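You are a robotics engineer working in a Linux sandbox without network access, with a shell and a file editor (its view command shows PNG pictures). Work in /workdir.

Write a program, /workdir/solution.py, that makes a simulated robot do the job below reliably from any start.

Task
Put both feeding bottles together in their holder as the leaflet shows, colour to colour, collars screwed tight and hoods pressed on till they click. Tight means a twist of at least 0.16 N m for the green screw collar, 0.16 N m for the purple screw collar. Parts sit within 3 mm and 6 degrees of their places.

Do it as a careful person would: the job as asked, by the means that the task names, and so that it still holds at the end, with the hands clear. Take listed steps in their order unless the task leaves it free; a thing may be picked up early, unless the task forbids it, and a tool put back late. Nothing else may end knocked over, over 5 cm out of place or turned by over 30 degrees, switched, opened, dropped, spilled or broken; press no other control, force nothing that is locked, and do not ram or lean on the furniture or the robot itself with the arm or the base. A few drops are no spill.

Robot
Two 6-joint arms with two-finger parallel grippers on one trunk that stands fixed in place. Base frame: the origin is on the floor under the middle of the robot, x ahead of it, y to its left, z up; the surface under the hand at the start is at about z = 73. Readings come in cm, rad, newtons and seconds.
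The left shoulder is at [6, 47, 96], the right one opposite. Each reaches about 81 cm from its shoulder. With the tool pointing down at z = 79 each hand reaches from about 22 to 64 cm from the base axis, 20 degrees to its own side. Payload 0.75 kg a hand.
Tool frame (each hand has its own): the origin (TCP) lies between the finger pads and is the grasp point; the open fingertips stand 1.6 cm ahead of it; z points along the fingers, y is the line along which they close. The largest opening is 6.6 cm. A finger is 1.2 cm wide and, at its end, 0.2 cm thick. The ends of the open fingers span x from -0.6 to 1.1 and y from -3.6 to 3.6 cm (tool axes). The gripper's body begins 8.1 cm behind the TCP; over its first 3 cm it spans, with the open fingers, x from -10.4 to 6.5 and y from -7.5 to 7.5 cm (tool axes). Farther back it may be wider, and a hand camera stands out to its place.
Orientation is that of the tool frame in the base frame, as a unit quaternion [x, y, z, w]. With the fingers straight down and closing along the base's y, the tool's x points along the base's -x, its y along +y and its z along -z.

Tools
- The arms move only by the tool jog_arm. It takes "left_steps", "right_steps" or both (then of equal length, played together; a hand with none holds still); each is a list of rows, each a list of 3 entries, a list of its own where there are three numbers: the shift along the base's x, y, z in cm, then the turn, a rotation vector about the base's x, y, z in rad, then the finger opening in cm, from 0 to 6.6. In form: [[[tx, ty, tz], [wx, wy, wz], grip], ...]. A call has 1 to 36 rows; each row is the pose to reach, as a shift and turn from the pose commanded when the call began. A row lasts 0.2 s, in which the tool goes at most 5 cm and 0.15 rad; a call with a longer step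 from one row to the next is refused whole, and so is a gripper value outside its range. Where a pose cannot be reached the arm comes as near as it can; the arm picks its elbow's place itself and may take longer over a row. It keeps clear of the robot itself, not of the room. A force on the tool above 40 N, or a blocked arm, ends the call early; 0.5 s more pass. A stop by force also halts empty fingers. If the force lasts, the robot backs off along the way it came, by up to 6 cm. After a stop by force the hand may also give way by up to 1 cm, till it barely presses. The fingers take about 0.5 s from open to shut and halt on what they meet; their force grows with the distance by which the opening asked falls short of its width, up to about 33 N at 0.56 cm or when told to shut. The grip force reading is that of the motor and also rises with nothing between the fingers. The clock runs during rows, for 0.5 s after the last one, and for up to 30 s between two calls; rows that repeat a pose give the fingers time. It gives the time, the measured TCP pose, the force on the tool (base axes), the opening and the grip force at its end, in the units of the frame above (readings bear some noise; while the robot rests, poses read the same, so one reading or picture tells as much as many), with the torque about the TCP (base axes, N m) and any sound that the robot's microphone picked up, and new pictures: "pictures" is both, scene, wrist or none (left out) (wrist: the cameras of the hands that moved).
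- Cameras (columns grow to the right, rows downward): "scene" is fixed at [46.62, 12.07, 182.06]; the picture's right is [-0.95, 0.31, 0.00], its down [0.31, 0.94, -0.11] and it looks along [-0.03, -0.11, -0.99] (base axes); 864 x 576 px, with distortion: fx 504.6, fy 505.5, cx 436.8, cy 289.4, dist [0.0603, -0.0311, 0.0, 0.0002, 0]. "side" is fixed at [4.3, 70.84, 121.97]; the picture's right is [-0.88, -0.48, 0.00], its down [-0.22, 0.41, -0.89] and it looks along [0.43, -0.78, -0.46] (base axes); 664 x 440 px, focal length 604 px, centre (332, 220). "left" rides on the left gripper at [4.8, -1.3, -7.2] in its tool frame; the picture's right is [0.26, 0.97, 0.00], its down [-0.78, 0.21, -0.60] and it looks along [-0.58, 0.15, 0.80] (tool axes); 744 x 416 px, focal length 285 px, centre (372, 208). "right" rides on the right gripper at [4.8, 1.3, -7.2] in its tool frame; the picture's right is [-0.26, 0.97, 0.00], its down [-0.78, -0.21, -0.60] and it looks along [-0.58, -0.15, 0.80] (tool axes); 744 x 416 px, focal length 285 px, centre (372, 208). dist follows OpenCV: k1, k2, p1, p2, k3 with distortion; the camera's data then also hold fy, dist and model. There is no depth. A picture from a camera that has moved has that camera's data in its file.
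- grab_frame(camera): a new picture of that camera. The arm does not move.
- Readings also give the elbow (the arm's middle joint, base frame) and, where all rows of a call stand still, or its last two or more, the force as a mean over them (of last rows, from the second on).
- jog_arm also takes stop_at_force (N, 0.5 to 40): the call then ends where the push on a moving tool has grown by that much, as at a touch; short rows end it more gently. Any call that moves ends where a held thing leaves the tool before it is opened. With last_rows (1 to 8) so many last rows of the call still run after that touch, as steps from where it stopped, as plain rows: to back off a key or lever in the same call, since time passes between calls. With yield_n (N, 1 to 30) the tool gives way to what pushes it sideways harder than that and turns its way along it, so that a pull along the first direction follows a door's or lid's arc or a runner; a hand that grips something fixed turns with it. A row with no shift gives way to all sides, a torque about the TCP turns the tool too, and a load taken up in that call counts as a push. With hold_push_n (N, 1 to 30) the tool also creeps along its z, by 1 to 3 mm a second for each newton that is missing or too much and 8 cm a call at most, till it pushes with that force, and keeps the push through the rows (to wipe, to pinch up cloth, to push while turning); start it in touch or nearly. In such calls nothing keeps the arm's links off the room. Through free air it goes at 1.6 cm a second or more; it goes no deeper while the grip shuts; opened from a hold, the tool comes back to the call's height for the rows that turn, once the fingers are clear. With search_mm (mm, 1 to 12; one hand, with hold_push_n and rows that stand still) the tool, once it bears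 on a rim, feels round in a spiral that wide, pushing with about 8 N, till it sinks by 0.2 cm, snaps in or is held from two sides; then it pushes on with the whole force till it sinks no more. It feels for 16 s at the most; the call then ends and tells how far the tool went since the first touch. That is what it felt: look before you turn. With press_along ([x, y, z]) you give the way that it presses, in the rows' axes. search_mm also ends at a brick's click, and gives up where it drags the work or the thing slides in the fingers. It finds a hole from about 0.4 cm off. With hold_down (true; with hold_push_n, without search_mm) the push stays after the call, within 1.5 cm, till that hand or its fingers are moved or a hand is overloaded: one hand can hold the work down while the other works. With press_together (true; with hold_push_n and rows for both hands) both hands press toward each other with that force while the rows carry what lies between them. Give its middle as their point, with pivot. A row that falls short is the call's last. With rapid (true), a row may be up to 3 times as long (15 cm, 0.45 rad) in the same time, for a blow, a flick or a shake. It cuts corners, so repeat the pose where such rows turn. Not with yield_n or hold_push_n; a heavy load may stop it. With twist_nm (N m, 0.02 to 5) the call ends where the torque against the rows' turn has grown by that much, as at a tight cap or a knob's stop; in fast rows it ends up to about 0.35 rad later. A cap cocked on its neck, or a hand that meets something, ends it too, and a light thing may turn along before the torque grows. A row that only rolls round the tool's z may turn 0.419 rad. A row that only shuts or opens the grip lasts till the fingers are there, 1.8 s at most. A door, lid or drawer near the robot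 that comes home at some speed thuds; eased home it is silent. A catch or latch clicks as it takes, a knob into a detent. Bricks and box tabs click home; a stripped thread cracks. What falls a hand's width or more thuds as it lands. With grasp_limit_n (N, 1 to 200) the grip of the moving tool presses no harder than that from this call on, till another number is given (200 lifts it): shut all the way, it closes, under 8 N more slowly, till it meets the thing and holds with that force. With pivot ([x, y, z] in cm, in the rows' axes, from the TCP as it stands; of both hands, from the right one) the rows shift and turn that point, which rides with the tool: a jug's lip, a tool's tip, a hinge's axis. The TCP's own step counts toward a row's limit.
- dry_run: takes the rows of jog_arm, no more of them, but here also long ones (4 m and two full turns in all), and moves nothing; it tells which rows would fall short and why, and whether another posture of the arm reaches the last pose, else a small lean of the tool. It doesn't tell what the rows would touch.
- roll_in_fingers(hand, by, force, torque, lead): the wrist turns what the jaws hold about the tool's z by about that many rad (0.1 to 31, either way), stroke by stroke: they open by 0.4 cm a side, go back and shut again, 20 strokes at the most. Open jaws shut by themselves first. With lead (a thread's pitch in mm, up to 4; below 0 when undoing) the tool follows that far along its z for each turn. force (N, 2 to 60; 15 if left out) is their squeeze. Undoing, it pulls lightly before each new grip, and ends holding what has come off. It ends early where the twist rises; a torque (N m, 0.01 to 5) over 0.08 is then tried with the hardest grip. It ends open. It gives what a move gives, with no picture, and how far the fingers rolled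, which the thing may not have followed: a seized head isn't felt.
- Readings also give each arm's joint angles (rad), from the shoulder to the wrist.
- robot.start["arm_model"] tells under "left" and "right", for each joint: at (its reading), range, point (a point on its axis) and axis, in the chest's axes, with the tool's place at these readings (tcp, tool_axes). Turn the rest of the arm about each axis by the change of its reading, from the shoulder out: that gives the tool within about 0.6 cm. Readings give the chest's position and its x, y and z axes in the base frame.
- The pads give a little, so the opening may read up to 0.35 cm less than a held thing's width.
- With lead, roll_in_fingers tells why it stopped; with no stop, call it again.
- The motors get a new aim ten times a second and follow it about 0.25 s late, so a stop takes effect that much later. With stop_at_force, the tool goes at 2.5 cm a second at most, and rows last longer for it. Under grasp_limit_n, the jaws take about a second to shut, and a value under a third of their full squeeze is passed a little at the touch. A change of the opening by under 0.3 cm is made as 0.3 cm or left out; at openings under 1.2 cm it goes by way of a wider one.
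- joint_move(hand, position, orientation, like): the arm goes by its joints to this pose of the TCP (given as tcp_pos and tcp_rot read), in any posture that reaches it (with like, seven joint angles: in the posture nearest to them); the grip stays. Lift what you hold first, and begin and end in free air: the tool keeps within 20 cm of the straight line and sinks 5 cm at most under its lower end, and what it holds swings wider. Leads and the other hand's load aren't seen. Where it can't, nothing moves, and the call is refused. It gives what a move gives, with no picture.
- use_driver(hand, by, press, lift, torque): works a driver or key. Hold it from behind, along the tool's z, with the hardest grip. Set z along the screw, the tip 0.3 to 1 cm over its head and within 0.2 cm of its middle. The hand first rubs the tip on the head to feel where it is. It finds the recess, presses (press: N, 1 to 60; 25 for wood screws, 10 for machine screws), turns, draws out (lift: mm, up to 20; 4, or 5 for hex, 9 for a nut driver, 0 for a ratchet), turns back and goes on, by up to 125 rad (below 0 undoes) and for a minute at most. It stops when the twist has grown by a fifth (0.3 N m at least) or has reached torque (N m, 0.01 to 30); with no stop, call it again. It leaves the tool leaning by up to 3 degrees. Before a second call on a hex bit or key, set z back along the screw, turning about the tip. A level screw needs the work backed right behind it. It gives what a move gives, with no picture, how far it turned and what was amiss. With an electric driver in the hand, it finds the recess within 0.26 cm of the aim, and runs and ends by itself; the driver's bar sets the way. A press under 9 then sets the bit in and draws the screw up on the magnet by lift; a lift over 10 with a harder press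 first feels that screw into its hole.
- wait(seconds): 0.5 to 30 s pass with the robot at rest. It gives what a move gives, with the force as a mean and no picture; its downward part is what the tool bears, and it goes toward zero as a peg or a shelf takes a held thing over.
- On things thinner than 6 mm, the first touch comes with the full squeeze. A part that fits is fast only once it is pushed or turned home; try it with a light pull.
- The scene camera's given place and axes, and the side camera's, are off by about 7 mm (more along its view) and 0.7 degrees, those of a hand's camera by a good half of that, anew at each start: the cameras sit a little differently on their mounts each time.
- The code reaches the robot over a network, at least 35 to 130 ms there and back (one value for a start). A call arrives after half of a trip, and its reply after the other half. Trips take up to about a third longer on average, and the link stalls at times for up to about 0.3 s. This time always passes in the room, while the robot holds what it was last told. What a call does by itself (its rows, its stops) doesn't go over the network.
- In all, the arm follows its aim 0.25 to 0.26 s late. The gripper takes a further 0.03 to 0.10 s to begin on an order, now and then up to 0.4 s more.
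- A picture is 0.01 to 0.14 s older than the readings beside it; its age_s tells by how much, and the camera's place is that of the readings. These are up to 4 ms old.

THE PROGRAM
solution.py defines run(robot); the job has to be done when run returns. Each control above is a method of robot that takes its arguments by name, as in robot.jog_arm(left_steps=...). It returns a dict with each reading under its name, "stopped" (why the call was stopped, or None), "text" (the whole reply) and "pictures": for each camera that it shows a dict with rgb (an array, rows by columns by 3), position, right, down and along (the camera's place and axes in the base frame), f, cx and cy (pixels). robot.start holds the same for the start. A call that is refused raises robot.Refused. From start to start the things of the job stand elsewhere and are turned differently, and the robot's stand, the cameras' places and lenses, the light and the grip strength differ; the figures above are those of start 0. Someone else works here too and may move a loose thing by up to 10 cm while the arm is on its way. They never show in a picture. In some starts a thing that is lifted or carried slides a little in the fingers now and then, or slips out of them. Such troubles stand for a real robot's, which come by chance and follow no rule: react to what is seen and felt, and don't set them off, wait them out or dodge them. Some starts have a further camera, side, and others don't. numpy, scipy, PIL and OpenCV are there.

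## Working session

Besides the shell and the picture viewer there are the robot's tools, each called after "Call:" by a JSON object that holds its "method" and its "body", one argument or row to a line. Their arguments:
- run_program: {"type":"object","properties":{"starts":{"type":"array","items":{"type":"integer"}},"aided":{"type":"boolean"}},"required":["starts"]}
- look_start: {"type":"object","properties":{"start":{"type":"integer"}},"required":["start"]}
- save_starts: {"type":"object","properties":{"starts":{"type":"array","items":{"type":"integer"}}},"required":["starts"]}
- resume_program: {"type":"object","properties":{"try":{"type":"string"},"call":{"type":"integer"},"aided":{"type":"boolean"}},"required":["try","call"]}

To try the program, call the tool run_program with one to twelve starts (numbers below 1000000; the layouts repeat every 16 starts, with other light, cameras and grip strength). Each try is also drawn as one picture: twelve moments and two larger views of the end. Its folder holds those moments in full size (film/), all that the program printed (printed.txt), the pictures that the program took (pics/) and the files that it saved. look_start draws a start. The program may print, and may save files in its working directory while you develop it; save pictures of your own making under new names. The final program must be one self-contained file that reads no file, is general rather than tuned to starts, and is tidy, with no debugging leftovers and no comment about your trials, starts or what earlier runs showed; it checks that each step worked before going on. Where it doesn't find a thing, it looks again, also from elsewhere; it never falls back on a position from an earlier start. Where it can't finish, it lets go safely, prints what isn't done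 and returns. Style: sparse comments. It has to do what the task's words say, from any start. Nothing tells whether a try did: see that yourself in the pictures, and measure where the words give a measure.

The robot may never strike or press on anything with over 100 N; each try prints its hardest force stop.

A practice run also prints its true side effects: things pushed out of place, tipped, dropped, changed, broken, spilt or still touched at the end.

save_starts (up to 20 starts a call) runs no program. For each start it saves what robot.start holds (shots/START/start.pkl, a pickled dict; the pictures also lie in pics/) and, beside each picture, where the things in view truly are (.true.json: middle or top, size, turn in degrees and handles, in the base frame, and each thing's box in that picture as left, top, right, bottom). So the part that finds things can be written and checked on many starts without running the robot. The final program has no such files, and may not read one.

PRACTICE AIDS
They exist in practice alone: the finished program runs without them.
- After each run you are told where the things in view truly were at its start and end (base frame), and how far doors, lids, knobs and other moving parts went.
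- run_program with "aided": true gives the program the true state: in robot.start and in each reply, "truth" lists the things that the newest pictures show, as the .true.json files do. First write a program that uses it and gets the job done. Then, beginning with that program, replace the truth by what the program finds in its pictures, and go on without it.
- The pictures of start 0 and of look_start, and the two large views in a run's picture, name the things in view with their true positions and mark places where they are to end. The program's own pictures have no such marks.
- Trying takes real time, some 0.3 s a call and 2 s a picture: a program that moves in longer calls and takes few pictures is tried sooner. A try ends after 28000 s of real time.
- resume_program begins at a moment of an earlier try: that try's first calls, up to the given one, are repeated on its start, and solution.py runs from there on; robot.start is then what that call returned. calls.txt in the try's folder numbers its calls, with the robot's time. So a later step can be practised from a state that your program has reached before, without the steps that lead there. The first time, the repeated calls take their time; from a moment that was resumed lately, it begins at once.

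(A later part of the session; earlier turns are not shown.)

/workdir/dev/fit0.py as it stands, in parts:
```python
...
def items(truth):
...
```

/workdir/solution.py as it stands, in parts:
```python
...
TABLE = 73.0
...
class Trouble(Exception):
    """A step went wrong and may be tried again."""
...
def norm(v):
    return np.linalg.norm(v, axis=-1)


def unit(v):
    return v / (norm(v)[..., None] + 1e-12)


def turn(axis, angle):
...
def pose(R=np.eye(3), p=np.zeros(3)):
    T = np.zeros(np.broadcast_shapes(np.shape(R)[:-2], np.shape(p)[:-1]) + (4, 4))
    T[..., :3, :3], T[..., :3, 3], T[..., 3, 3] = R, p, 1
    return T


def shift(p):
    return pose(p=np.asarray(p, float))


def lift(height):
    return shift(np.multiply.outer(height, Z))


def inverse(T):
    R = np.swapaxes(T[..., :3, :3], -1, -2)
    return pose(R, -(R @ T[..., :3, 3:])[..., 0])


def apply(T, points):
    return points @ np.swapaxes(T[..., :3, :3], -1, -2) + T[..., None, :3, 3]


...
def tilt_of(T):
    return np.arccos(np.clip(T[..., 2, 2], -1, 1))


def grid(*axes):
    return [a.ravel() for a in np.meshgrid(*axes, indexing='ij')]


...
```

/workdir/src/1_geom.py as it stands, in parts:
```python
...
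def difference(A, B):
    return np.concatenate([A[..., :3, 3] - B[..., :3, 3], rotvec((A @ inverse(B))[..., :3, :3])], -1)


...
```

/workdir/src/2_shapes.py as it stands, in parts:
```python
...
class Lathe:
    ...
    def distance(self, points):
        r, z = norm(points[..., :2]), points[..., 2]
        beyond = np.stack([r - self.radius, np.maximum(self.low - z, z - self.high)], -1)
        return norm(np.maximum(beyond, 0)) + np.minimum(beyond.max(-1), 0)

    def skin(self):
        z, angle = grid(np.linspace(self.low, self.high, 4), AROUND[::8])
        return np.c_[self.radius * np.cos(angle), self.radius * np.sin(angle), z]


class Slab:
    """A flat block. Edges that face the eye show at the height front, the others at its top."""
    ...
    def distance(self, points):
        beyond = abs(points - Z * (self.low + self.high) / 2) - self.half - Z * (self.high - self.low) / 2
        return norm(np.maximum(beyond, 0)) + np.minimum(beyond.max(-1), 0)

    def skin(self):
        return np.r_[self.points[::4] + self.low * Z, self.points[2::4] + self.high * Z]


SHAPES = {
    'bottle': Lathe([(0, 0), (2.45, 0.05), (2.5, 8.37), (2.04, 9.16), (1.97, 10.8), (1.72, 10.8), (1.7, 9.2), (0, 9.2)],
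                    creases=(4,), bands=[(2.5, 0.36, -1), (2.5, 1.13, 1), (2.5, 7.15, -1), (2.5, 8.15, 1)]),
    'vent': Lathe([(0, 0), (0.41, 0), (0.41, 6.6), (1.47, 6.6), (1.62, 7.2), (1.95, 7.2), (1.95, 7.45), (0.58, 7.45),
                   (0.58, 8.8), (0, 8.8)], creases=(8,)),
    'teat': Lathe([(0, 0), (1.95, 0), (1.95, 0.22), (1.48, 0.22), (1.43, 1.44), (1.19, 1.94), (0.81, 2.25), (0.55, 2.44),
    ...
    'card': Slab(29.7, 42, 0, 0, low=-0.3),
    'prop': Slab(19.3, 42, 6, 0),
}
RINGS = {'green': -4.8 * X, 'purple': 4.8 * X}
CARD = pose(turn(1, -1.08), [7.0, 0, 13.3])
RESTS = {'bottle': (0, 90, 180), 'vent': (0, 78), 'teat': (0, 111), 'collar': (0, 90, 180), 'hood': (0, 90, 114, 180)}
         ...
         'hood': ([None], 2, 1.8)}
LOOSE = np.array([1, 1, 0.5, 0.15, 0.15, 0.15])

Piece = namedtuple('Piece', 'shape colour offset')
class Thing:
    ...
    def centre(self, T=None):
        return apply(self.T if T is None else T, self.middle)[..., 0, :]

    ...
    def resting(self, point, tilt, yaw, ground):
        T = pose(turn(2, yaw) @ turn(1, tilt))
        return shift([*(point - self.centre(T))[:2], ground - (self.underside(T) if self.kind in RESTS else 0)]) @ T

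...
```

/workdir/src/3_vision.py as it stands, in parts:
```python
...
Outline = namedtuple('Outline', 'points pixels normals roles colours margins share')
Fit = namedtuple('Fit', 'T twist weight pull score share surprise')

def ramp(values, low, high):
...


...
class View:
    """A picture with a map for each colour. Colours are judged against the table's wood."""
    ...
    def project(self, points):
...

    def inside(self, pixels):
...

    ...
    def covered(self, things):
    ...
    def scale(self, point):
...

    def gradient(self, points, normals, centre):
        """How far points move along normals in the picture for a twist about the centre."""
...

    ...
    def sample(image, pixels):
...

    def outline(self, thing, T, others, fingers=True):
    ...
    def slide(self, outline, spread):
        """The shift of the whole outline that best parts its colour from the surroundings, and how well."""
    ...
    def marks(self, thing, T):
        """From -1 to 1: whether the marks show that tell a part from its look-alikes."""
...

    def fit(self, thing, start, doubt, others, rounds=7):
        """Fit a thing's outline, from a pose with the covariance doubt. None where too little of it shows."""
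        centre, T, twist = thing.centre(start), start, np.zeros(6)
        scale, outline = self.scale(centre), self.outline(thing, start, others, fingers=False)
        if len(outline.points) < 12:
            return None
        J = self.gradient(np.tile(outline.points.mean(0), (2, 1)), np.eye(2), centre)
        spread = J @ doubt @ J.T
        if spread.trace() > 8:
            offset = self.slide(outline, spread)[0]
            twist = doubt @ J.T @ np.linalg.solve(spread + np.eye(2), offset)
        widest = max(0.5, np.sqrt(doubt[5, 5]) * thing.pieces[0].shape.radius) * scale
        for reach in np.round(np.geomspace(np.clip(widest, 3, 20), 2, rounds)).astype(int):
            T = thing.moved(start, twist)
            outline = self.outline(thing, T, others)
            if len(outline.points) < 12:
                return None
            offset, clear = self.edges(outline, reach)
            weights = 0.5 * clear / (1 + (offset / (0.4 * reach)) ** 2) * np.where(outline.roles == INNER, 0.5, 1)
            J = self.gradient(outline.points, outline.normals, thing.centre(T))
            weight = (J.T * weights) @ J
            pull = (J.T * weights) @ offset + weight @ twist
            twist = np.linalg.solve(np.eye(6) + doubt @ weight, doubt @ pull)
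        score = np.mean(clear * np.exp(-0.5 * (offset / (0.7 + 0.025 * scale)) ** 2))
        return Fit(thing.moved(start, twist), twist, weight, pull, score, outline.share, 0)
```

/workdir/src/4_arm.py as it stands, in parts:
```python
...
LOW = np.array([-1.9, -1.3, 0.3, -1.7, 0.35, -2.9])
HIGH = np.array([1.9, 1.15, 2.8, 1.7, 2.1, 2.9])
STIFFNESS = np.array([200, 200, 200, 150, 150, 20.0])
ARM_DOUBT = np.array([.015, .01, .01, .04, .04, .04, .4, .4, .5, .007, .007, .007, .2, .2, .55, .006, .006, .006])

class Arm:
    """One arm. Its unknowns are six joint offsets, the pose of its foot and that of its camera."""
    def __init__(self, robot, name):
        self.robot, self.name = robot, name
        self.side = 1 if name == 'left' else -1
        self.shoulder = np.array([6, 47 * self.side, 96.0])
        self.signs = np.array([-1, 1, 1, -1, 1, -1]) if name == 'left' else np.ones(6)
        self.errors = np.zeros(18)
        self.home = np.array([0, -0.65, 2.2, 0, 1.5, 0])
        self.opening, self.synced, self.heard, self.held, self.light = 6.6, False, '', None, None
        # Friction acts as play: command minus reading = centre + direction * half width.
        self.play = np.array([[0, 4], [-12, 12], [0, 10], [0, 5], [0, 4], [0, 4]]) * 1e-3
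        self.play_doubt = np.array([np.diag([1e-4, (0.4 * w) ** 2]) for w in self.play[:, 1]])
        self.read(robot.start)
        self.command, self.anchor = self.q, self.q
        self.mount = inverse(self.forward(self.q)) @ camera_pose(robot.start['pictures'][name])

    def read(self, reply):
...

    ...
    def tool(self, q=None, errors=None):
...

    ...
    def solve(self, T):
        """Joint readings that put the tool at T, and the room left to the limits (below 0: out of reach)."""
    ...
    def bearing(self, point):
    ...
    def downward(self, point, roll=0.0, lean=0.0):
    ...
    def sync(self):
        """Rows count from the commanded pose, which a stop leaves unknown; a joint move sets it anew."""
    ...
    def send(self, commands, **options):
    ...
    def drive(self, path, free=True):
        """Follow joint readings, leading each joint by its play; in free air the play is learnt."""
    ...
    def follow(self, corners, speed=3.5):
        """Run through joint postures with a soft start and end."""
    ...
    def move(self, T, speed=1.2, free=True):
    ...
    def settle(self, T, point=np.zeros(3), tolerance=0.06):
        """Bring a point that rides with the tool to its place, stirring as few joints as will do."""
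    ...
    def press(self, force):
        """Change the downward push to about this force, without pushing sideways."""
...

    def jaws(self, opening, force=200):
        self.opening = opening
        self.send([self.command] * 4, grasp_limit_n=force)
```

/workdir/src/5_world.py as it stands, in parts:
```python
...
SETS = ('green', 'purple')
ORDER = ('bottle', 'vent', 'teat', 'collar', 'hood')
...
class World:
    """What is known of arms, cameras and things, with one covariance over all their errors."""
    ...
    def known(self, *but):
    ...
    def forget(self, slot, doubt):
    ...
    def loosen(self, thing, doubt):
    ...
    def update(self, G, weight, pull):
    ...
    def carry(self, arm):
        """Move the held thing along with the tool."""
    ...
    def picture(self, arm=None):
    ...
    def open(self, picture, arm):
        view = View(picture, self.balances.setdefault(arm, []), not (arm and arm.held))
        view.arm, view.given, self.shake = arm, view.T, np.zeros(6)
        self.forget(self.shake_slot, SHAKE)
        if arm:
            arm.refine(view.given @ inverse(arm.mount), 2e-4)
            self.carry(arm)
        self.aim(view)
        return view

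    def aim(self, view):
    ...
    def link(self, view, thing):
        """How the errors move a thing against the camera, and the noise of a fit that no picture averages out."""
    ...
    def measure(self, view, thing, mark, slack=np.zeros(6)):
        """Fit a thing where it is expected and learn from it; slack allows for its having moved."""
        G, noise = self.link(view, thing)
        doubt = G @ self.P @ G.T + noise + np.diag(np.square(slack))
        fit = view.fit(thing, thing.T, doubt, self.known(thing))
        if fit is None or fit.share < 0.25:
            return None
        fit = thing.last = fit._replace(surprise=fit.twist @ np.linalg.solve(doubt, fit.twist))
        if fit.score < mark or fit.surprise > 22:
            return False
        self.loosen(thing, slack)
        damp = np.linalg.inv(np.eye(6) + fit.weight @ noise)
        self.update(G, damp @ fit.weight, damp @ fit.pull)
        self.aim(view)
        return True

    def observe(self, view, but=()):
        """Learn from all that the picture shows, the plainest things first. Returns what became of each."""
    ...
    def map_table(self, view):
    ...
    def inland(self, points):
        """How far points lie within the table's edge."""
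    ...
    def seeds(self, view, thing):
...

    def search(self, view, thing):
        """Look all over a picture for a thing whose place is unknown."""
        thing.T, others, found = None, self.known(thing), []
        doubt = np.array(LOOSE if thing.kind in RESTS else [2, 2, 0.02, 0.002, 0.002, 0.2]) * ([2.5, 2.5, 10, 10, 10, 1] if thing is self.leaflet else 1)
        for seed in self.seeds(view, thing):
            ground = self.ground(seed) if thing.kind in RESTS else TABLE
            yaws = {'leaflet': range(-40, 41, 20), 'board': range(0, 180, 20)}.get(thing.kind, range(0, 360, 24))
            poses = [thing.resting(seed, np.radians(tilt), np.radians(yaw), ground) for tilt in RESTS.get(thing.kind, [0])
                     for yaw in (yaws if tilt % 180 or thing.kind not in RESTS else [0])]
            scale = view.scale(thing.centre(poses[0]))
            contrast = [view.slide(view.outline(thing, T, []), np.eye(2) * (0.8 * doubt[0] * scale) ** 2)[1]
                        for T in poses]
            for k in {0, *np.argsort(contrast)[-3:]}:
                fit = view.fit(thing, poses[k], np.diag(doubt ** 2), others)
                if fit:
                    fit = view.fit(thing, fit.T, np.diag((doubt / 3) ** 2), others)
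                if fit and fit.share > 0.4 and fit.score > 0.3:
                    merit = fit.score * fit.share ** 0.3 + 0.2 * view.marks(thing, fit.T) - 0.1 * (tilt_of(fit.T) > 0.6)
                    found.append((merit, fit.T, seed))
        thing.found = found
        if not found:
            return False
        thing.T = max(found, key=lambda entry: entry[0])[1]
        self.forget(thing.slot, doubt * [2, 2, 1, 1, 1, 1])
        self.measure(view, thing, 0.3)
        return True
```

View /tmp/a.png

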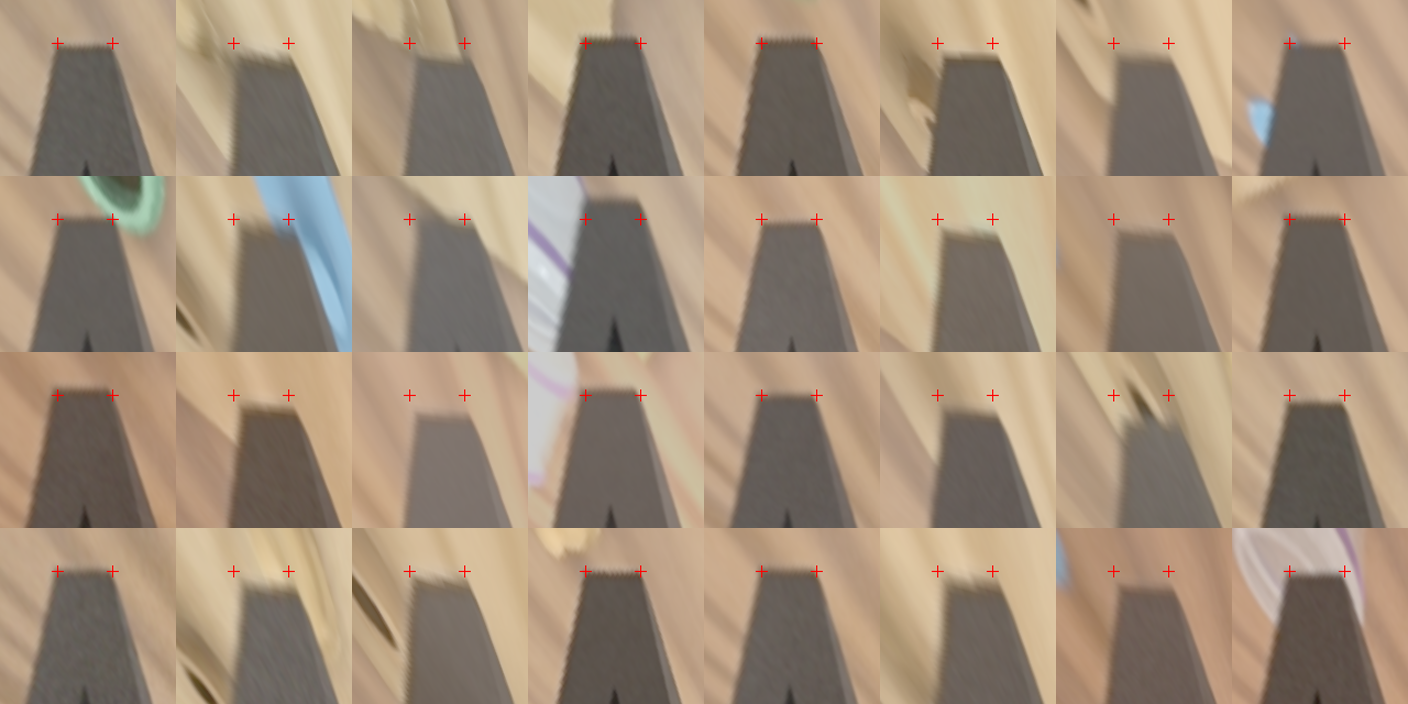

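```bash
cd /workdir
python3 - <<'EOF'
p='/workdir/src/4_arm.py'; s=open(p).read()
s=s.replace(".007, .007, .007, .2, .2, .55, .006, .006, .006])",".007, .007, .007, .4, .3, .5, .005, .005, .005])")
s=s.replace("self.opening, self.synced, self.heard, self.held, self.light = 6.6, False, '', None, None","self.opening, self.synced, self.heard, self.held, self.grip, self.view = 6.6, False, '', None, None, None")
open(p,'w').write(s)

p='/workdir/src/3_vision.py'; s=open(p).read()
a=s.index("        J = self.gradient(np.tile("); b=s.index("            T = thing.moved(start, twist)")
s=s[:a]+'''        J = self.gradient(np.tile(outline.points.mean(0), (2, 1)), np.eye(2), centre)
        spread = J @ doubt @ J.T
        gain = doubt @ J.T @ np.linalg.inv(spread + np.eye(2))
        if spread.trace() > 8:
            twist = gain @ self.slide(outline, spread)[0]
        rest, J = doubt - gain @ J @ doubt, self.gradient(outline.points, outline.normals, centre)
        widest = np.clip(3 + 2 * np.sqrt((J @ rest * J).sum(1).mean()), 3, 20)
        for reach in np.round(np.geomspace(widest, 2, rounds)).astype(int):
'''+s[b:]
s=s.replace("centre, T, twist = thing.centre(start), start, np.zeros(6)","centre, twist = thing.centre(start), np.zeros(6)")
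open(p,'w').write(s)

p='/workdir/src/2_shapes.py'; s=open(p).read()
s=s.replace("""    'prop': Slab(19.3, 42, 6, 0),
""","""    'prop': Slab(19.3, 42, 6, 0),
    'stand': Slab(45, 130, 85, 0),
""")
open(p,'w').write(s)

p='/workdir/src/5_world.py'; s=open(p).read()
a=s.index("    def search(self, view, thing):")
s=s[:a]+'''    def candidates(self, view, thing):
        """Fits of a thing all over the picture, in each way that it can rest."""
        doubt, others = LOOSE.get(thing.kind, LOOSE['part']), self.known(thing)
        yaws = {'leaflet': range(-40, 41, 20), 'board': range(0, 180, 20)}.get(thing.kind, range(0, 360, 24))
        for seed in self.seeds(view, thing):
            ground = self.ground(seed) if thing.kind in RESTS else TABLE
            poses = [thing.resting(seed, np.radians(tilt), np.radians(yaw), ground) for tilt in RESTS.get(thing.kind, [0])
                     for yaw in (yaws if tilt % 180 or thing.kind not in RESTS else [0])]
            spread = np.eye(2) * (0.8 * doubt[0] * view.scale(thing.centre(poses[0]))) ** 2
            contrast = [view.slide(view.outline(thing, T, []), spread)[1] for T in poses]
            for k in {0, *np.argsort(contrast)[-3:]}:
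                fit = view.fit(thing, poses[k], np.diag(doubt ** 2), others)
                yield fit and view.fit(thing, fit.T, np.diag((doubt / 3) ** 2), others)

    def adopt(self, view, thing, fits, mark):
        """Take the best of some fits as the thing's new pose, if it beats the mark."""
        fits = [fit for fit in fits if fit and fit.share > 0.3 and fit.score > 0.3]
        merits = [view.merit(thing, fit) for fit in fits]
        if not fits or max(merits) < mark:
            return False
        thing.T = fits[np.argmax(merits)].T
        self.forget(thing.slot, LOOSE.get(thing.kind, LOOSE['part']) * [3, 3, 1, 1, 1, 1])
        self.measure(view, thing, 0.3)
        return True

    def search(self, view, thing):
        return self.adopt(view, thing, self.candidates(view, thing), 0.25)

    def inspect(self, view, thing, roam=True):
        """Make sure of one thing, which may have moved or been misjudged. Returns whether it was seen."""
        G, noise = self.link(view, thing)
        others, doubt = self.known(thing), LOOSE.get(thing.kind, LOOSE['part']) / 2
        near = view.fit(thing, thing.T, G @ self.P @ G.T + noise, others)
        mark = max(view.merit(thing, near) + 0.1, 0.35) if near else 0.35
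        tilts = [0 * X, X, -X, Y, -Y] if thing.kind in RESTS and mark < 0.85 else [0 * X]
        fits = [view.fit(thing, thing.moved(thing.T, np.r_[0, 0, 0, 0.3 * tilt]), np.diag(doubt ** 2), others)
                for tilt in tilts]
        if roam and (not near or near.score < 0.55):
            fits += self.candidates(view, thing)
        return (self.adopt(view, thing, fits, mark) or self.measure(view, thing, 0.33)
                or self.measure(view, thing, 0.33, doubt / 2))

    def level(self, thing, height):
        """Learn from a thing's standing flat at a known height."""
        G = np.zeros((3, len(self.P)))
        G[:, thing.slot] = np.eye(6)[2:5]
        weight = np.diag(1 / np.square([0.04, 0.004, 0.004]))
        self.update(G, weight, weight @ np.r_[height - thing.T[2, 3], np.cross(thing.T[:3, 2], Z)[:2]])

    def add_pegs(self, view):
        """Each board has a peg in one corner. Count one wherever the corner is not seen to be bare."""
        parts = self.known(*self.boards)
        doubtful = np.maximum(view.covered(parts), cv2.dilate(ramp(view.light, 0.6, 0.4), np.ones((3, 3))))
        for board in set(self.boards) & set(self.known()):
            board.pieces = board.pieces[:1]
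            for corner in np.stack(grid([-6, 6], [-6, 6], [3.8]), 1):
                top = apply(board.T, corner)
                if view.sample(doubtful, view.project(top)[None]) > 0.5 and min(p.distance(top - 2 * Z) for p in parts) > 0:
                    board.pieces.append(Piece(SHAPES['peg'], None, shift(corner * [1, 1, 0])))
'''
s=s.replace("fit = thing.last = fit._replace(surprise=fit.twist @ np.linalg.solve(doubt, fit.twist))\n        if fit.score < mark or fit.surprise > 22:","if fit.score < mark or fit.twist @ np.linalg.solve(doubt, fit.twist) > 18:")
s=s.replace('''            self.carry(arm)
        self.aim(view)''','''            self.carry(arm)
            arm.view = view
        self.aim(view)''')
open(p,'w').write(s)

p='/workdir/src/2_shapes.py'; s=open(p).read()
s=s.replace("LOOSE = np.array([1, 1, 0.5, 0.15, 0.15, 0.15])","""LOOSE = {'part': np.array([1, 1, 0.5, 0.15, 0.15, 0.15]), 'leaflet': np.array([5, 5, 0.2, 0.02, 0.02, 0.2]),
         'holder': np.array([2, 2, 0.02, 0.002, 0.002, 0.2]), 'board': np.array([2, 2, 0.02, 0.002, 0.002, 0.2])}""")
open(p,'w').write(s)

p='/workdir/src/3_vision.py'; s=open(p).read()
s=s.replace("'T twist weight pull score share surprise'","'T twist weight pull score share'").replace("outline.share, 0)","outline.share)")
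s=s.replace('''    def fit(self, thing''','''    def merit(self, thing, fit):
        return fit.score * fit.share ** 0.2 + 0.2 * self.marks(thing, fit.T) - 0.05 * round(tilt_of(fit.T))

    def fit(self, thing''')
open(p,'w').write(s)
EOF
cat > src/6_plan.py <<'EOF'


# ---------------------------------------------------------------- planning

# A grip: height of the fingertips on the part, width there, opening, force, least and most lean, cost.
Grip = namedtuple('Grip', 'tip width opening force least most cost')
GRIPS = {
    'holder': [Grip(1.6, 4.65, 6.6, 200, 0, 20, 0)],
    'bottle': [Grip(6.3, 4.8, 6.6, 200, 0, 60, 0), Grip(4.6, 4.8, 6.6, 200, 30, 180, 0.3)],
    'vent': [Grip(7.7, 1.1, 3.4, 20, 0, 60, 0), Grip(4.0, 0.75, 3.0, 20, 55, 125, 5)],
    'teat': [Grip(0.5, 2.8, 5.0, 3, 0, 130, 0), Grip(0.8, 2.7, 5.0, 3, 0, 130, 2)],
    'collar': [Grip(0.35, 4.85, 6.6, 200, 0, 180, 0), Grip(0.75, 4.85, 6.6, 200, 0, 60, 2)],
    'hood': [Grip(0.4, 4.8, 6.6, 200, 0, 180, 0), Grip(0.8, 4.8, 6.6, 200, 0, 60, 2)],
}
# A seat: height of the part's foot over its base, of the narrow passage over the seat, and of free air.
Seat = namedtuple('Seat', 'height rim clear')
SEATS = {'bottle': Seat(1.1, 2.4, 4.5), 'vent': Seat(3.6, 0.7, 9), 'teat': Seat(11.1, 1.4, 3.5),
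         'collar': Seat(10.05, 1.3, 6.8), 'hood': Seat(11.8, 0.6, 5.2), None: Seat(0, 0, 3)}
PAD = np.array([0.3, 0, 0.85])
BACK = 7.0
SPINS = pose(turn(2, np.radians(np.arange(0, 360, 15))))
LEANS = np.array([*range(-175, -45, 10), *range(-45, 45, 5), *range(45, 180, 10)])
RAISES = np.array([[0, 0, 0, 0, 0, 0], [0, -0.1, 0, 0, 0.05, 0], [0, -0.22, 0, 0, 0.15, 0], [0, -0.45, 0.2, 0, 0.2, 0],
                   [0, -0.75, 0.45, 0, 0.2, 0]])

Plan = namedtuple('Plan', 'cost arm grip grasp goal')


def hand_points(opening):
    z, across, outer, side = grid([1.6, 0.5, -1, -3, -5.5], [-1, 1], [0, 1], [-1, 1])
    fingers = np.c_[0.3 + across * (0.55 + 0.24 * (1.6 - z)), side * (opening / 2 + outer * (0.25 + 0.4 * (1.6 - z))), z]
    boxes = [(np.linspace(-10.4, 6.5, 6), np.linspace(-7.5, 7.5, 5), [-8.1]), ([3.3, 6.3], [-2.8, 0, 2.8], [-6.5]),
             ([-13.5, 7], np.linspace(-7.5, 7.5, 4), [-11.5, -17])]
    return np.concatenate([fingers] + [np.stack(grid(*box), 1) for box in boxes])


def spins(thing):
    return SPINS if thing.kind in RESTS else SPINS[:1]


def grasps(thing):
    """The ways to hold a thing: tool poses in its frame, their grips and their costs."""
    ways = []
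    for grip in GRIPS[thing.kind]:
        leans = np.radians(LEANS[(abs(LEANS) >= grip.least) & (abs(LEANS) <= grip.most)])
        twists = ([0], [0]) if thing.kind in RESTS else ([-np.pi / 2, np.pi / 2], np.linspace(-0.2, 0.2, 7))
        for lean, roll, cant in zip(*grid(leans, *twists)):
            height = grip.tip + max(0.75 * np.cos(lean) + 0.7 * abs(np.sin(lean)), 0.7)
            R = turn(2, roll) @ turn(1, np.pi + lean) @ turn(0, cant)
            ways.append((lift(height) @ pose(R) @ shift(-PAD), grip, grip.cost + 3 * lean ** 2 + 80 * cant ** 2))
    poses, grips, costs = zip(*ways)
    return np.array(poses), grips, np.array(costs)


class Planner(World):
    """Chooses grasps, places and paths that are in reach and clear of everything known."""

    def clearance(self, points, but, floor=1):
        """The least gap of each set of points. Height over the table and boards counts floor times."""
        gaps = np.minimum(floor * (points[..., 2] - TABLE - 0.1), SHAPES['stand'].distance(points))
        for thing in self.known(*but):
            for shape, _, offset in thing.pieces:
                at = thing.T @ offset
                near = norm(points - at[:3, 3]) < shape.radius + shape.high + 4
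                local = apply(inverse(at), points[near])
                over = floor * (local[:, 2] - 0.9) if shape is SHAPES['board'] else -np.inf
                gaps[near] = np.minimum(gaps[near], np.maximum(shape.distance(local), over))
        return gaps.min(-1)

    def rate(self, arm, tools, opening, rise, but):
        """The cost of working at each tool pose, which is left backwards and upwards."""
        stations = np.array([tools @ shift(-BACK * Z), tools @ shift(-BACK / 2 * Z), tools, lift(rise) @ tools])
        q, room = arm.solve(stations)
        room, cost = room.min(0), np.full(tools.shape[:-2], np.inf)
        fine = room > 0.02
        if fine.any():
            gap = self.clearance(apply(stations[:, fine], hand_points(opening)), but, floor=8).min(0)
            q = q[0, fine]
            cost[fine] = (np.where(gap > 0.25, 2 * np.maximum(2 - gap, 0) ** 2, np.inf) + 0.05 / room[fine]
                          + 0.4 * q[:, 3] ** 2 + 0.03 * q[:, 5] ** 2 + 0.2 * np.minimum(norm(q - arm.q), 1.5))
        return cost

    def plan(self, thing, goals, base=None):
        """The best arm and grasp for bringing a thing to the first of some goals that can be reached."""
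        poses, grips, costs = grasps(thing)
        opening, turned = GRIPS[thing.kind][0].opening, spins(thing) @ poses[:, None]
        picks = [self.rate(arm, thing.T @ turned, opening, 3, [thing]) for arm in self.arms]
        for goal in goals:
            plans = []
            for arm, pick in zip(self.arms, picks):
                total = costs + pick.min(1)
                fine = np.isfinite(total)
                total[fine] += self.rate(arm, goal @ turned[fine], opening, SEATS[base and thing.kind].clear,
                                         [thing, base]).min(1)
                best = total.argmin()
                plans.append(Plan(total[best], arm, grips[best], turned[best, pick[best].argmin()], goal))
            best = min(plans, key=lambda plan: plan.cost)
            if np.isfinite(best.cost):
                return best
        return None

    def roomy(self, thing, poses, gap):
        """Which of these poses put a thing well on the table and apart from all others."""
        points = apply(poses, thing.skin())
        return (self.inland(points).min(-1) > 4) & (self.clearance(points + Z, [thing], floor=0.0 + 100) > gap)

    def rests(self, thing, arm):
        """Free places where a part is handy for an arm: upright, else lying with its top toward the shoulder."""
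        spots = np.stack(grid(np.arange(30, 66, 3.0), np.arange(-60, 61, 3.0), [0]), 1)
        cost = abs(norm((spots - arm.shoulder)[:, :2]) - 46) + 0.15 * norm((spots - thing.centre())[:, :2])
        spots = spots[np.argsort(cost)]
        for tilt in {'vent': [78], 'teat': [0, 111]}.get(thing.kind, [0, 90]):
            for ground in (TABLE, TABLE + 0.8):
                poses = np.array([thing.resting(p, np.radians(tilt), arm.bearing(p) + np.pi, ground) for p in spots])
                yield from poses[self.roomy(thing, poses, 3)][:60:6]

    def holder_goals(self):
        """Places for the holder from which each arm reaches its ring, the best first. None where it may stay."""
        dx, dy, yaw = grid(np.arange(-24, 25, 1.5), np.arange(-24, 25, 1.5), np.radians(np.arange(-180, 180, 10)))
        poses = self.holder.moved(self.holder.T, np.c_[dx, dy, np.zeros((len(dx), 3)), yaw])
        rings = apply(poses, np.array(list(RINGS.values())))
        away = np.array([norm((rings - arm.shoulder)[..., :2]) for arm in self.arms])
        own, change = away[[0, 1], :, [0, 1]].T, 0.06 * np.hypot(dx, dy) + 0.5 * abs(yaw)
        cost = (0.02 * np.maximum(own - 55, 0) ** 2 + 3 * np.maximum(away.min(0) - 56, 0)).sum(1) + change
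        cost += 1.5 * (change > 0.01)
        best = np.argsort(cost)[:6000]
        best = best[cost[best] < cost[change.argmin()]]
        return poses[best][self.roomy(self.holder, poses[best], 1.5)][:200:10]

    def route(self, arm, q):
        """Postures that lead to q, raised as far as is needed to keep hand and load clear."""
        self.carry(arm)
        points = hand_points(max(arm.width, arm.opening))
        if arm.held:
            points = np.r_[points, apply(inverse(arm.tool()) @ arm.held.T, arm.held.skin())]
        routes = []
        for first, second in zip(*grid(*[range(len(RAISES))] * 2)):
            corners = [arm.q, np.clip(arm.q + RAISES[first], LOW, HIGH + 0.2) if first else arm.q,
                       np.clip(q + RAISES[second], LOW, HIGH + 0.2), q]
            path = np.concatenate([np.linspace(a, b, 2 + int(abs(b - a)[:5].max() / 0.04 + abs(b - a)[5] / 0.2))
                                   for a, b in zip(corners, corners[1:])])
            swept = apply(arm.tool(path), points)
            gaps, steps = self.clearance(swept, [arm.held]), norm(np.diff(swept, axis=0)).max(1)
            cost = (np.maximum(3.5 - gaps[1:], 0) ** 3 * steps).sum() + 0.3 * steps.sum()
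            routes.append((gaps.min() < min(gaps[0], gaps[-1], 1) - 0.3, cost, path))
        blocked, _, path = min(routes, key=lambda route: route[:2])
        if blocked:
            raise Trouble(f'the {arm.name} arm has no free way')
        return path

    def overlook(self, arm, point, roll, lean=0.0):
        """A posture from which the hand camera sees a place on the table, or None."""
        R = arm.downward(point, roll, np.arange(lean, 1, 0.05))
        tools = pose(R, point - R @ (arm.mount[:3, 3] + [-9, 0, 28]))
        tools[:, 2, 3] = np.maximum(tools[:, 2, 3], 94)
        q, room = arm.solve(tools)
        fine = (room > 0) & (self.clearance(apply(tools, hand_points(6.6)), []) > 4)
        return q[fine.argmax()] if fine.any() else None

    def vantage(self, arm, thing, tool):
        """A posture near a tool pose from which the camera sees a thing aslant, past the fingers and their load."""
        view, load = arm.view, [arm.held] if arm.held else []
        offsets = np.stack(grid(np.arange(-9, 10, 3.0), np.arange(-9, 10, 3.0), [0, 2, 5]), 1)
        tools, points = shift(offsets) @ tool, hand_points(arm.width)
        if load:
            points = np.r_[points, apply(inverse(arm.tool()) @ arm.held.T, arm.held.skin())]
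        q, room = arm.solve(tools)
        pixels = view.project(apply(arm.tool() @ inverse(tools) @ thing.T, thing.skin()))
        shown = view.inside(pixels) * (1 - view.sample(np.maximum(view.robot, view.covered(load)), pixels))
        slant = norm(unit((tools @ arm.mount)[:, :3, 3] - thing.centre())[:, :2])
        merit = shown.mean(1) + 0.5 * np.minimum(slant, 0.6) - 0.012 * norm(offsets)
        merit -= 10 * (room < 0.01) + 5 * np.maximum(1.5 - self.clearance(apply(tools, points), load), 0)
        return q[merit.argmax()]
EOF
cat > src/7_job.py <<'EOF'


# ---------------------------------------------------------------- the job

class Job(Planner):

    def __init__(self, robot):
        super().__init__(robot)
        self.done = []

    def travel(self, arm, q):
        for other in self.arms:
            if other is not arm and q is not arm.home:
                self.park(other)
        if not arm.synced:
            arm.sync()
        arm.follow(self.route(arm, q))

    def park(self, arm):
        if abs(arm.q - arm.home).max() > 0.1:
            self.travel(arm, arm.home)

    def look(self, arm, *things, roam=False):
        """Take a picture, learn from all in it and make sure of some things. Returns whether these were seen."""
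        view = self.picture(arm)
        self.observe(view, things)
        return all([self.inspect(view, thing, roam and thing is not arm.held) for thing in things])

    def overview(self):
        """Let the scene camera find what is missing or has been moved."""
        for arm in self.arms:
            self.park(arm)
        view = self.picture()
        first = self.table is None
        if first:
            self.map_table(view)
        for thing, seen in self.observe(view).items():
            if seen is False and thing not in self.done:
                self.inspect(view, thing)
        for thing in self.things:
            if thing.T is None:
                self.search(view, thing)
        if first:
            self.add_pegs(view)

    def survey(self):
        """Find everything and learn the true geometry of both arms from views in varied postures."""
        self.overview()
        for thing in self.known():
            if thing.kind in RESTS:
                self.loosen(thing, LOOSE['part'] / 2)
        for arm in self.arms:
            near = [thing.centre() for thing in self.known(self.leaflet) if thing.centre()[1] * arm.side > 0]
            middle = np.mean(near or [arm.shoulder + [40, -15 * arm.side, -20]], 0)
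            holder = middle if self.holder.T is None else self.holder.centre()
            for point, roll, lean in ((middle, 0, 0), (middle, 1.5, 0), (middle, 0, 0.6), (middle, -1.5, 0),
                                      (middle, -2.7, 0), (holder, -0.8, 0), ((middle + holder) / 2, 0.8, 0.3)):
                q = self.overlook(arm, point, roll * arm.side, lean)
                if q is not None:
                    self.travel(arm, q)
                    self.look(arm)

    def find(self, thing):
        self.overview()
        for reach, swing in zip(*grid([45, 62, 32], [0.7, 0.2, -0.3, 1.1])):
            for arm in self.arms:
                if thing.T is not None:
                    return
                point = arm.shoulder * [1, 1, 0] + turn(2, -arm.side * swing) @ [reach, 0, TABLE]
                q = self.overlook(arm, point, 0)
                if q is not None:
                    self.travel(arm, q)
                    view = self.picture(arm)
                    self.observe(view)
                    self.search(view, thing)
        if thing.T is None:
            raise Trouble(f'the {thing} is not to be found')

    def base_of(self, kind, colour):
        return self.holder if kind == 'bottle' else self.parts['bottle', colour]

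    def seat_of(self, kind, colour):
        base = self.base_of(kind, colour)
        return base.T @ shift(RINGS[colour] * (base is self.holder) + SEATS[kind].height * Z)

    def misfit(self, part, seat):
        """How far a part is off a seat: sideways, in height and in tilt."""
        T = inverse(seat) @ part.T
        return norm(T[:2, 3]), T[2, 3], tilt_of(T)

    def pick(self, thing, choose):
        """Take a thing in hand by the plan that choose makes for it. Returns the plan."""
        seen = False
        for attempt in range(6):
            if thing.T is None:
                self.find(thing)
            plan = choose()
            if plan is None:
                raise Trouble(f'there is no way to take the {thing}')
            arm, gate = plan.arm, thing.T @ plan.grasp @ shift(-BACK * Z)
            away = difference(gate, arm.tool())
            if seen and norm(away[:3]) < 1.5 and norm(away[3:]) < 0.2:
                break
            arm.opening = plan.grip.opening
            self.travel(arm, arm.solve(gate)[0])
            seen = self.look(arm, thing, roam=True)
            if not seen:
                thing.T = None
            elif tilt_of(thing.T) < 0.09 and thing.kind in RESTS:
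                for ground in (TABLE, TABLE + 0.8):
                    if abs(thing.T[2, 3] - ground) < 0.3:
                        self.level(thing, ground)
        else:
            raise Trouble(f'the {thing} could not be made out')
        arm.settle(gate, tolerance=0.2)
        target = thing.T @ plan.grasp
        arm.move(target)
        if not self.look(arm, thing) or norm(difference(thing.T @ plan.grasp, target)[:3]) > 0.7:
            raise Trouble(f'the {thing} was not where the hand went')
        arm.settle(thing.T @ plan.grasp, PAD, 0.1)
        arm.jaws(0, plan.grip.force)
        if abs(arm.width - plan.grip.width) > 0.4:
            raise Trouble(f'the grip on the {thing} is wrong')
        self.carry(arm)
        self.loosen(thing, [0.08, 0.08, 0.04, 0.02, 0.02, 0.02])
        arm.held, arm.grip = thing, plan.grip
        arm.reload(thing is self.holder)
        arm.move(lift(3) @ arm.tool())
        if not self.look(arm, thing):
            raise Trouble(f'the {thing} is not seen in the hand')
        return plan

    def aimed(self, arm, goal):
        """The tool pose that brings the held thing to a goal, without turning it about its own axis."""
        self.carry(arm)
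        M = inverse(goal) @ arm.held.T
        spin = np.arctan2(M[1, 0] - M[0, 1], M[0, 0] + M[1, 1]) if arm.held.kind in RESTS else 0
        return goal @ pose(turn(2, spin)) @ inverse(arm.held.T) @ arm.tool()

    def hover(self, arm, goal, base):
        """Carry the held thing to the free air over its goal, with a look at its base on the way."""
        thing, seen = arm.held, base is None
        clear = SEATS[base and thing.kind].clear
        for _ in range(4):
            self.carry(arm)
            tools = goal() @ spins(thing) @ inverse(thing.T) @ arm.tool()
            cost = self.rate(arm, tools, arm.grip.opening, clear, [thing, base])
            if not np.isfinite(cost.min()):
                raise Trouble(f'the {thing} cannot be brought to its place as it is held')
            gate, before = lift(clear) @ tools[cost.argmin()], goal()
            if seen:
                return self.travel(arm, arm.solve(gate)[0])
            self.travel(arm, self.vantage(arm, base, gate))
            seen = self.look(arm, base, thing) and norm(difference(goal(), before)[:3]) < 1.5
        raise Trouble(f'the place for the {thing} could not be made out')

    def lower(self, arm, goal, base):
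        """Lower the held thing to its goal in steps. Returns whether it got there."""
        thing, seat = arm.held, SEATS[base and arm.held.kind]
        watched = [base, thing] if base else [thing]
        for height in (seat.clear, seat.rim + 0.4):
            foot = (inverse(arm.tool()) @ thing.T)[:3, 3]
            if height < seat.clear:
                arm.move(lift(height) @ self.aimed(arm, goal()), speed=0.8)
            self.look(arm, *watched)
            arm.settle(lift(height) @ self.aimed(arm, goal()), foot, 0.05 if base else 0.2)
        target = self.aimed(arm, goal())
        for height in np.linspace(seat.rim + 0.4, -0.1, 2 + round(seat.rim / 0.5))[1:]:
            arm.move(lift(height) @ target, speed=0.3, free=False)
            if arm.tool()[2, 3] - target[2, 3] > height + 0.35:
                break
        self.look(arm, *watched)
        aside, above, tilt = self.misfit(thing, goal())
        return base is None or aside < 0.3 and above < 0.35 and tilt < 0.12

    def put(self, arm, goal, base=None):
        self.hover(arm, goal, base)
        for _ in range(4):
            if self.lower(arm, goal, base):
                return
            arm.move(lift(SEATS[arm.held.kind].clear + goal()[2, 3] - arm.held.T[2, 3]) @ arm.tool())
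        raise Trouble(f'the {arm.held} does not go into its place')

    def let_go(self, arm):
        self.carry(arm)
        thing, arm.held = arm.held, None
        arm.jaws(arm.grip.opening)
        arm.reload(thing is self.holder)
        self.loosen(thing, [0.15, 0.15, 0.15, 0.04, 0.04, 0.04])
        arm.move(arm.tool() @ shift(-BACK * Z))

    def seated(self, arm, part, colour, drop=0.0):
        """Look at a part from the side and tell whether it sits in its place."""
        base = self.base_of(part.kind, colour)
        self.look(arm, base, part)
        self.travel(arm, self.vantage(arm, part, arm.tool()))
        seen = self.look(arm, base, part)
        aside, above, tilt = self.misfit(part, self.seat_of(part.kind, colour))
        return seen and aside < 0.25 and abs(above + drop) < 0.22 and tilt < 0.09

    def set_holder(self):
        goals = self.holder_goals()
        if len(goals):
            plan = self.pick(self.holder, lambda: self.plan(self.holder, goals))
            self.put(plan.arm, lambda: plan.goal)
            self.let_go(plan.arm)
            self.level(self.holder, TABLE)
            self.look(plan.arm, self.holder)

    def screw(self, collar, colour):
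        """Turn the collar down in strokes, pressing so that the bottle does not turn along."""
        bottle = self.parts['bottle', colour]

        def tools():
            return bottle.T @ lift(SEATS['collar'].height + 1.9) @ SPINS @ pose(turn(1, np.pi))

        arm = min(self.arms, key=lambda arm: norm((bottle.centre() - arm.shoulder)[:2]))
        q, room = arm.solve(tools())
        start = abs(q[:, 5] + 2.6).argmin()
        if room[start] < -0.05:
            raise Trouble(f'the {collar} is out of reach')
        arm.opening = 6.6
        self.travel(arm, arm.solve(tools()[start] @ shift(-5.5 * Z))[0])
        self.look(arm, bottle, collar)
        arm.move(tools()[start])
        for stroke in range(3):
            self.look(arm, bottle, collar)
            arm.settle(lift(-0.2 * min(stroke, 2)) @ tools()[start])
            rest = arm.q
            arm.jaws(0)
            for _ in range(4):
                arm.press(22)
            for _ in range(4):
                arm.roll(1.3)
            arm.jaws(6.6)
            arm.drive([rest * [1, 1, 1, 1, 1, 0] + arm.q * [0, 0, 0, 0, 0, 1]], free=False)
            if stroke < 2:
                arm.roll(rest[5] - arm.q[5])
        arm.move(arm.tool() @ shift(-BACK * Z))
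        return arm

    def snap(self, arm):
        arm.heard, rest = '', arm.q
        for force in (6, 12, 17, 22, 27, 31, 34):
            arm.press(force)
            if 'snap' in arm.heard or 'click' in arm.heard:
                break
        arm.drive([rest], free=False)

    def fit_part(self, kind, colour):
        part, base = self.parts[kind, colour], self.base_of(kind, colour)
        own = self.arms[SETS.index(colour)]
        for _ in range(4):
            arm = next((arm for arm in self.arms if arm.held is part), None)
            if arm:
                break
            self.overview()
            plan = self.pick(part, lambda: self.plan(part, [self.seat_of(kind, colour)], base)
                             or self.plan(part, self.rests(part, own)))
            if plan.goal[2, 3] > TABLE + 1 and norm((plan.goal - self.seat_of(kind, colour))[:2, 3]) < 1:
                arm = plan.arm
                break
            self.put(plan.arm, lambda: plan.goal)
            self.let_go(plan.arm)
        self.loosen(base, [0.04, 0.04, 0, 0, 0, 0])
        self.put(arm, lambda: self.seat_of(kind, colour), base)
        if kind == 'hood':
            self.snap(arm)
        self.let_go(arm)
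        if not self.seated(arm, part, colour, 0.1 * (kind == 'hood')):
            raise Trouble(f'the {part} does not sit right')
        drop = {'collar': 0.45, 'hood': 0.1}.get(kind, 0)
        if kind == 'collar':
            arm = self.screw(part, colour)
            self.loosen(part, [0.05, 0.05, 0.4, 0.02, 0.02, 0.02])
            if not self.seated(arm, part, colour, drop):
                raise Trouble(f'the {part} is not screwed down')
        if kind == 'bottle':
            self.level(part, TABLE + SEATS[kind].height)
        else:
            base.pieces.append(Piece(SHAPES[kind], part.colour, lift(SEATS[kind].height - drop)))
            self.things.remove(part)
        self.done.append(part)

    def run(self):
        for arm in self.arms:
            arm.sync()
        self.survey()
        self.set_holder()
        for kind in ORDER:
            for colour in SETS:
                self.fit_part(kind, colour)
        for arm in self.arms:
            self.park(arm)


def run(robot):
    Job(robot).run()
EOF
python3 - <<'EOF'
p='/workdir/src/4_arm.py'; s=open(p).read()
s=s.replace('''    def jaws(self''','''    def roll(self, angle):
        self.send([self.command + [0, 0, 0, 0, 0, angle]] * 2)

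    def reload(self, heavy):
        """A load that is taken up or set down shifts the play."""
        self.play_doubt[1:5, 0, 0] += (0.01 if heavy else 0.001) ** 2

    def jaws(self''')
open(p,'w').write(s)
p='/workdir/src/6_plan.py'; s=open(p).read()
s=s.replace('''        points = apply(poses, thing.skin())
        return (self.inland(points).min(-1) > 4) & (self.clearance(points + Z, [thing], floor=0.0 + 100) > gap)
''','''        points = apply(poses, thing.skin())
        points[..., 2] = TABLE + 0.5
        return (self.inland(points).min(-1) > 4) & (self.clearance(points, [thing], floor=100) > gap)
''')
s=s.replace('''            for ground in (TABLE, TABLE + 0.8):
                poses = np.array([thing.resting(p, np.radians(tilt), arm.bearing(p) + np.pi, ground) for p in spots])
                yield from poses[self.roomy(thing, poses, 3)][:60:6]
''','''            poses = np.array([thing.resting(p, np.radians(tilt), arm.bearing(p) + np.pi, TABLE) for p in spots])
            yield from poses[self.roomy(thing, poses, 3)][:60:6]
''')
open(p,'w').write(s)
EOF
cat > dev/debug.py <<'EOF'


# ---- debugging harness (not part of the final program)
import pickle, time, traceback, functools
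LOGF = open('log.txt', 'w'); STATE = dict(n=0, depth=0, truth={}, job=None, view=None, snaps=[], time=0, pic=0)
np.set_printoptions(precision=2, suppress=True, linewidth=200)
def say(*a): print(f"{STATE['n']:3d} " + ' ' * STATE['depth'], *a, file=LOGF, flush=True)
class Proxy:
    def __init__(s, r): s.r = r; s.start = r.start; s.Refused = r.Refused
    def __getattr__(s, name):
        f = getattr(s.r, name)
        def call(**k):
            r = f(**k); STATE['n'] += 1; STATE['time'] = r.get('time', STATE['time'])
            if r.get('truth'): STATE['truth'] = r['truth']
            if r.get('stopped'): say('STOPPED', r['stopped'])
            for l in r['text'].splitlines():
                if l.startswith('heard'): say('HEARD', l)
            return r
        return call
def nm(x):
    if isinstance(x, Thing): return x.colour[0] + x.kind[:3]
    if isinstance(x, Arm): return x.name[0].upper()
    if isinstance(x, Plan): return f'plan({x.cost:.1f} {nm(x.arm)} tip{x.grip.tip} lean{np.degrees(tilt_of(x.grasp @ pose(turn(1, np.pi)))):.0f} goal{x.goal[:3, 3]} tilt{np.degrees(tilt_of(x.goal)):.0f})'
    if isinstance(x, (str, bool, int, np.bool_)) or x is None: return str(x)
    if isinstance(x, float): return f'{x:.2f}'
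    if isinstance(x, tuple): return '(' + ' '.join(nm(y) for y in x) + ')'
    return ''
def trace(cls, name, enter=False, after=None):
    f = getattr(cls, name)
    @functools.wraps(f)
    def g(self, *a, **k):
        head = name + ' ' + ' '.join(filter(None, map(nm, ([self] if cls is Arm else []) + list(a))))
        if enter: say('>', head); STATE['depth'] += 1
        try: r = f(self, *a, **k)
        except Trouble as e:
            if enter: say('TROUBLE', e)
            raise
        finally:
            if enter: STATE['depth'] -= 1
        if not enter or after or r is not None: say('<' if enter else '', head, '=', nm(r) if r is not None else '', after(self, *a, **k) if after else '')
        return r
    setattr(cls, name, g)
KEY = {'holder': 'holder', 'bottle': 'banded', 'vent': 'vent', 'teat': 'amber', 'collar': 'collar', 'hood': 'hood'}
def true_of(t):
    c = [x for x in STATE['truth'] if KEY.get(t.kind, '#') in x['name'] and (t.colour not in SETS or t.colour in x['name'])]
    if not c or t.T is None: return ''
    m = apply(t.T, Z * (t.pieces[0].shape.high / 2 if t.kind in RESTS else 1.75))[0]
    x = min(c, key=lambda x: norm(np.array(x['centre']) - m))
    return f"true {x['centre']} {x['tilt']} err {(m - x['centre']) * 10}"
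_fit = View.fit
def fit_(self, thing, *a, **k):
    r = _fit(self, thing, *a, **k); thing.last = r; return r
View.fit = fit_
def insp(w, view, t, roam=True):
    f = t.last; sd = np.sqrt(np.diag(w.P)[t.slot])
    return (f'{f.score:.2f}/{f.share:.2f} tw{f.twist[:3] * 10}' if f else '') + f' at {t.T[:3, 3]} tilt {np.degrees(tilt_of(t.T)):.1f} ' + true_of(t)
_observe = World.observe
def observe_(self, view, but=()):
    r = _observe(self, view, but)
    say(f"pic{STATE['pic']}", nm(view.arm), ' '.join(f"{nm(t)}{'' if ok else '!'}{t.last.score * 100:.0f}" for t, ok in r.items() if ok is not None))
    return r
World.observe = observe_
_adopt = World.adopt
def adopt_(self, view, t, fits, mark):
    old = t.T; r = _adopt(self, view, t, fits, mark)
    if r and old is not None: say('ADOPT', nm(t), f'mark {mark:.2f}', difference(t.T, old) * [1, 1, 1, 57, 57, 57])
    return r
World.adopt = adopt_
def dump_view():
    v = STATE['view']
    if v is not None:
        im = cv2.resize(np.clip(v.image[..., ::-1] * 150, 0, 255).astype(np.uint8), None, fx=2, fy=2, interpolation=cv2.INTER_CUBIC)
        for t, o in v.drawn:
            for a, k in zip(o.pixels, o.roles): cv2.circle(im, tuple(np.round(((a + .5) * 2 - .5) * 8).astype(int)), 8, [(0, 0, 255), (0, 255, 255), (255, 0, 255)][int(k)], -1, cv2.LINE_AA, 3)
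        cv2.imwrite(f"v{v.number:03d}.jpg", im, [1, 85]); STATE['view'] = None
_open = World.open
def open_(self, picture, arm):
    dump_view(); v = _open(self, picture, arm); STATE['pic'] = v.number = STATE['n']; v.drawn = []; STATE['view'] = v
    index = {id(s): k for k, s in SHAPES.items()}
    STATE['snaps'].append(dict(n=STATE['n'], picture={**picture, 'rgb': cv2.imencode('.png', picture['rgb'])[1]}, arm=arm and arm.name, P=self.P.astype(np.float64).copy(),
        arms=[dict(q=a.q, errors=a.errors, mount=a.mount, width=a.width, held=a.held and a.held.slot.start) for a in self.arms], scene=self.scene_errors, truth=STATE['truth'],
        balances={(k and k.name): list(b) for k, b in self.balances.items()}, table=self.table,
        things=[(t.slot.start, t.T, [(index[id(p.shape)], p.colour, p.offset) for p in t.pieces]) for t in self.things]))
    return v
World.open = open_
def drawn(f):
    def g(self, *a, **k):
        r = f(self, *a, **k); v = STATE['view']
        if v is not None: v.drawn = [(t, v.outline(t, t.T, self.known(t))) for t in self.known()]
        return r
    return g
Job.look = drawn(Job.look); Job.overview = drawn(Job.overview)
def moved(arm, T, *a, **k): return f'miss {difference(arm.tool(), T) * [10, 10, 10, 57, 57, 57]} F{arm.force[2]:.0f}'
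def state(arm, *a, **k): return f'w{arm.width} at {arm.tool()[:3, 3]} F{arm.force} M{arm.moment} q5 {arm.q[5]:.2f}'
trace(World, 'inspect', after=insp); trace(Planner, 'plan'); trace(Job, 'misfit')
trace(Arm, 'move', after=moved); trace(Arm, 'settle', after=moved)
trace(Job, 'travel', after=lambda j, arm, q: f'{arm.tool()[:3, 3]} q{arm.q} miss {(arm.q - q) * 1e3}')
for n in ('jaws', 'press', 'roll'): trace(Arm, n, after=state)
for n in 'survey find pick hover lower let_go seated set_holder screw snap fit_part recover'.split():
    if hasattr(Job, n): trace(Job, n, enter=True)
_run = run
def run(robot):
    t0 = time.process_time()
    try: _run(Proxy(robot))
    except Exception:
        say(traceback.format_exc()); print(traceback.format_exc()[-600:])
    finally:
        dump_view(); pickle.dump(STATE['snaps'], open('snaps.pkl', 'wb')); say('END cpu', time.process_time() - t0, 'robot time', STATE['time'])
EOF
cat > dev/build.sh <<'EOF'
#!/bin/bash
cd /workdir; cat src/[0-9]*.py > solution.py
[ "$1" = debug ] && cat dev/debug.py >> solution.py
python3 -m py_compile solution.py && rm -rf __pycache__ && wc -l solution.py
EOF
chmod +x dev/build.sh; dev/build.sh debug
```

```text
1462 solution.py
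```

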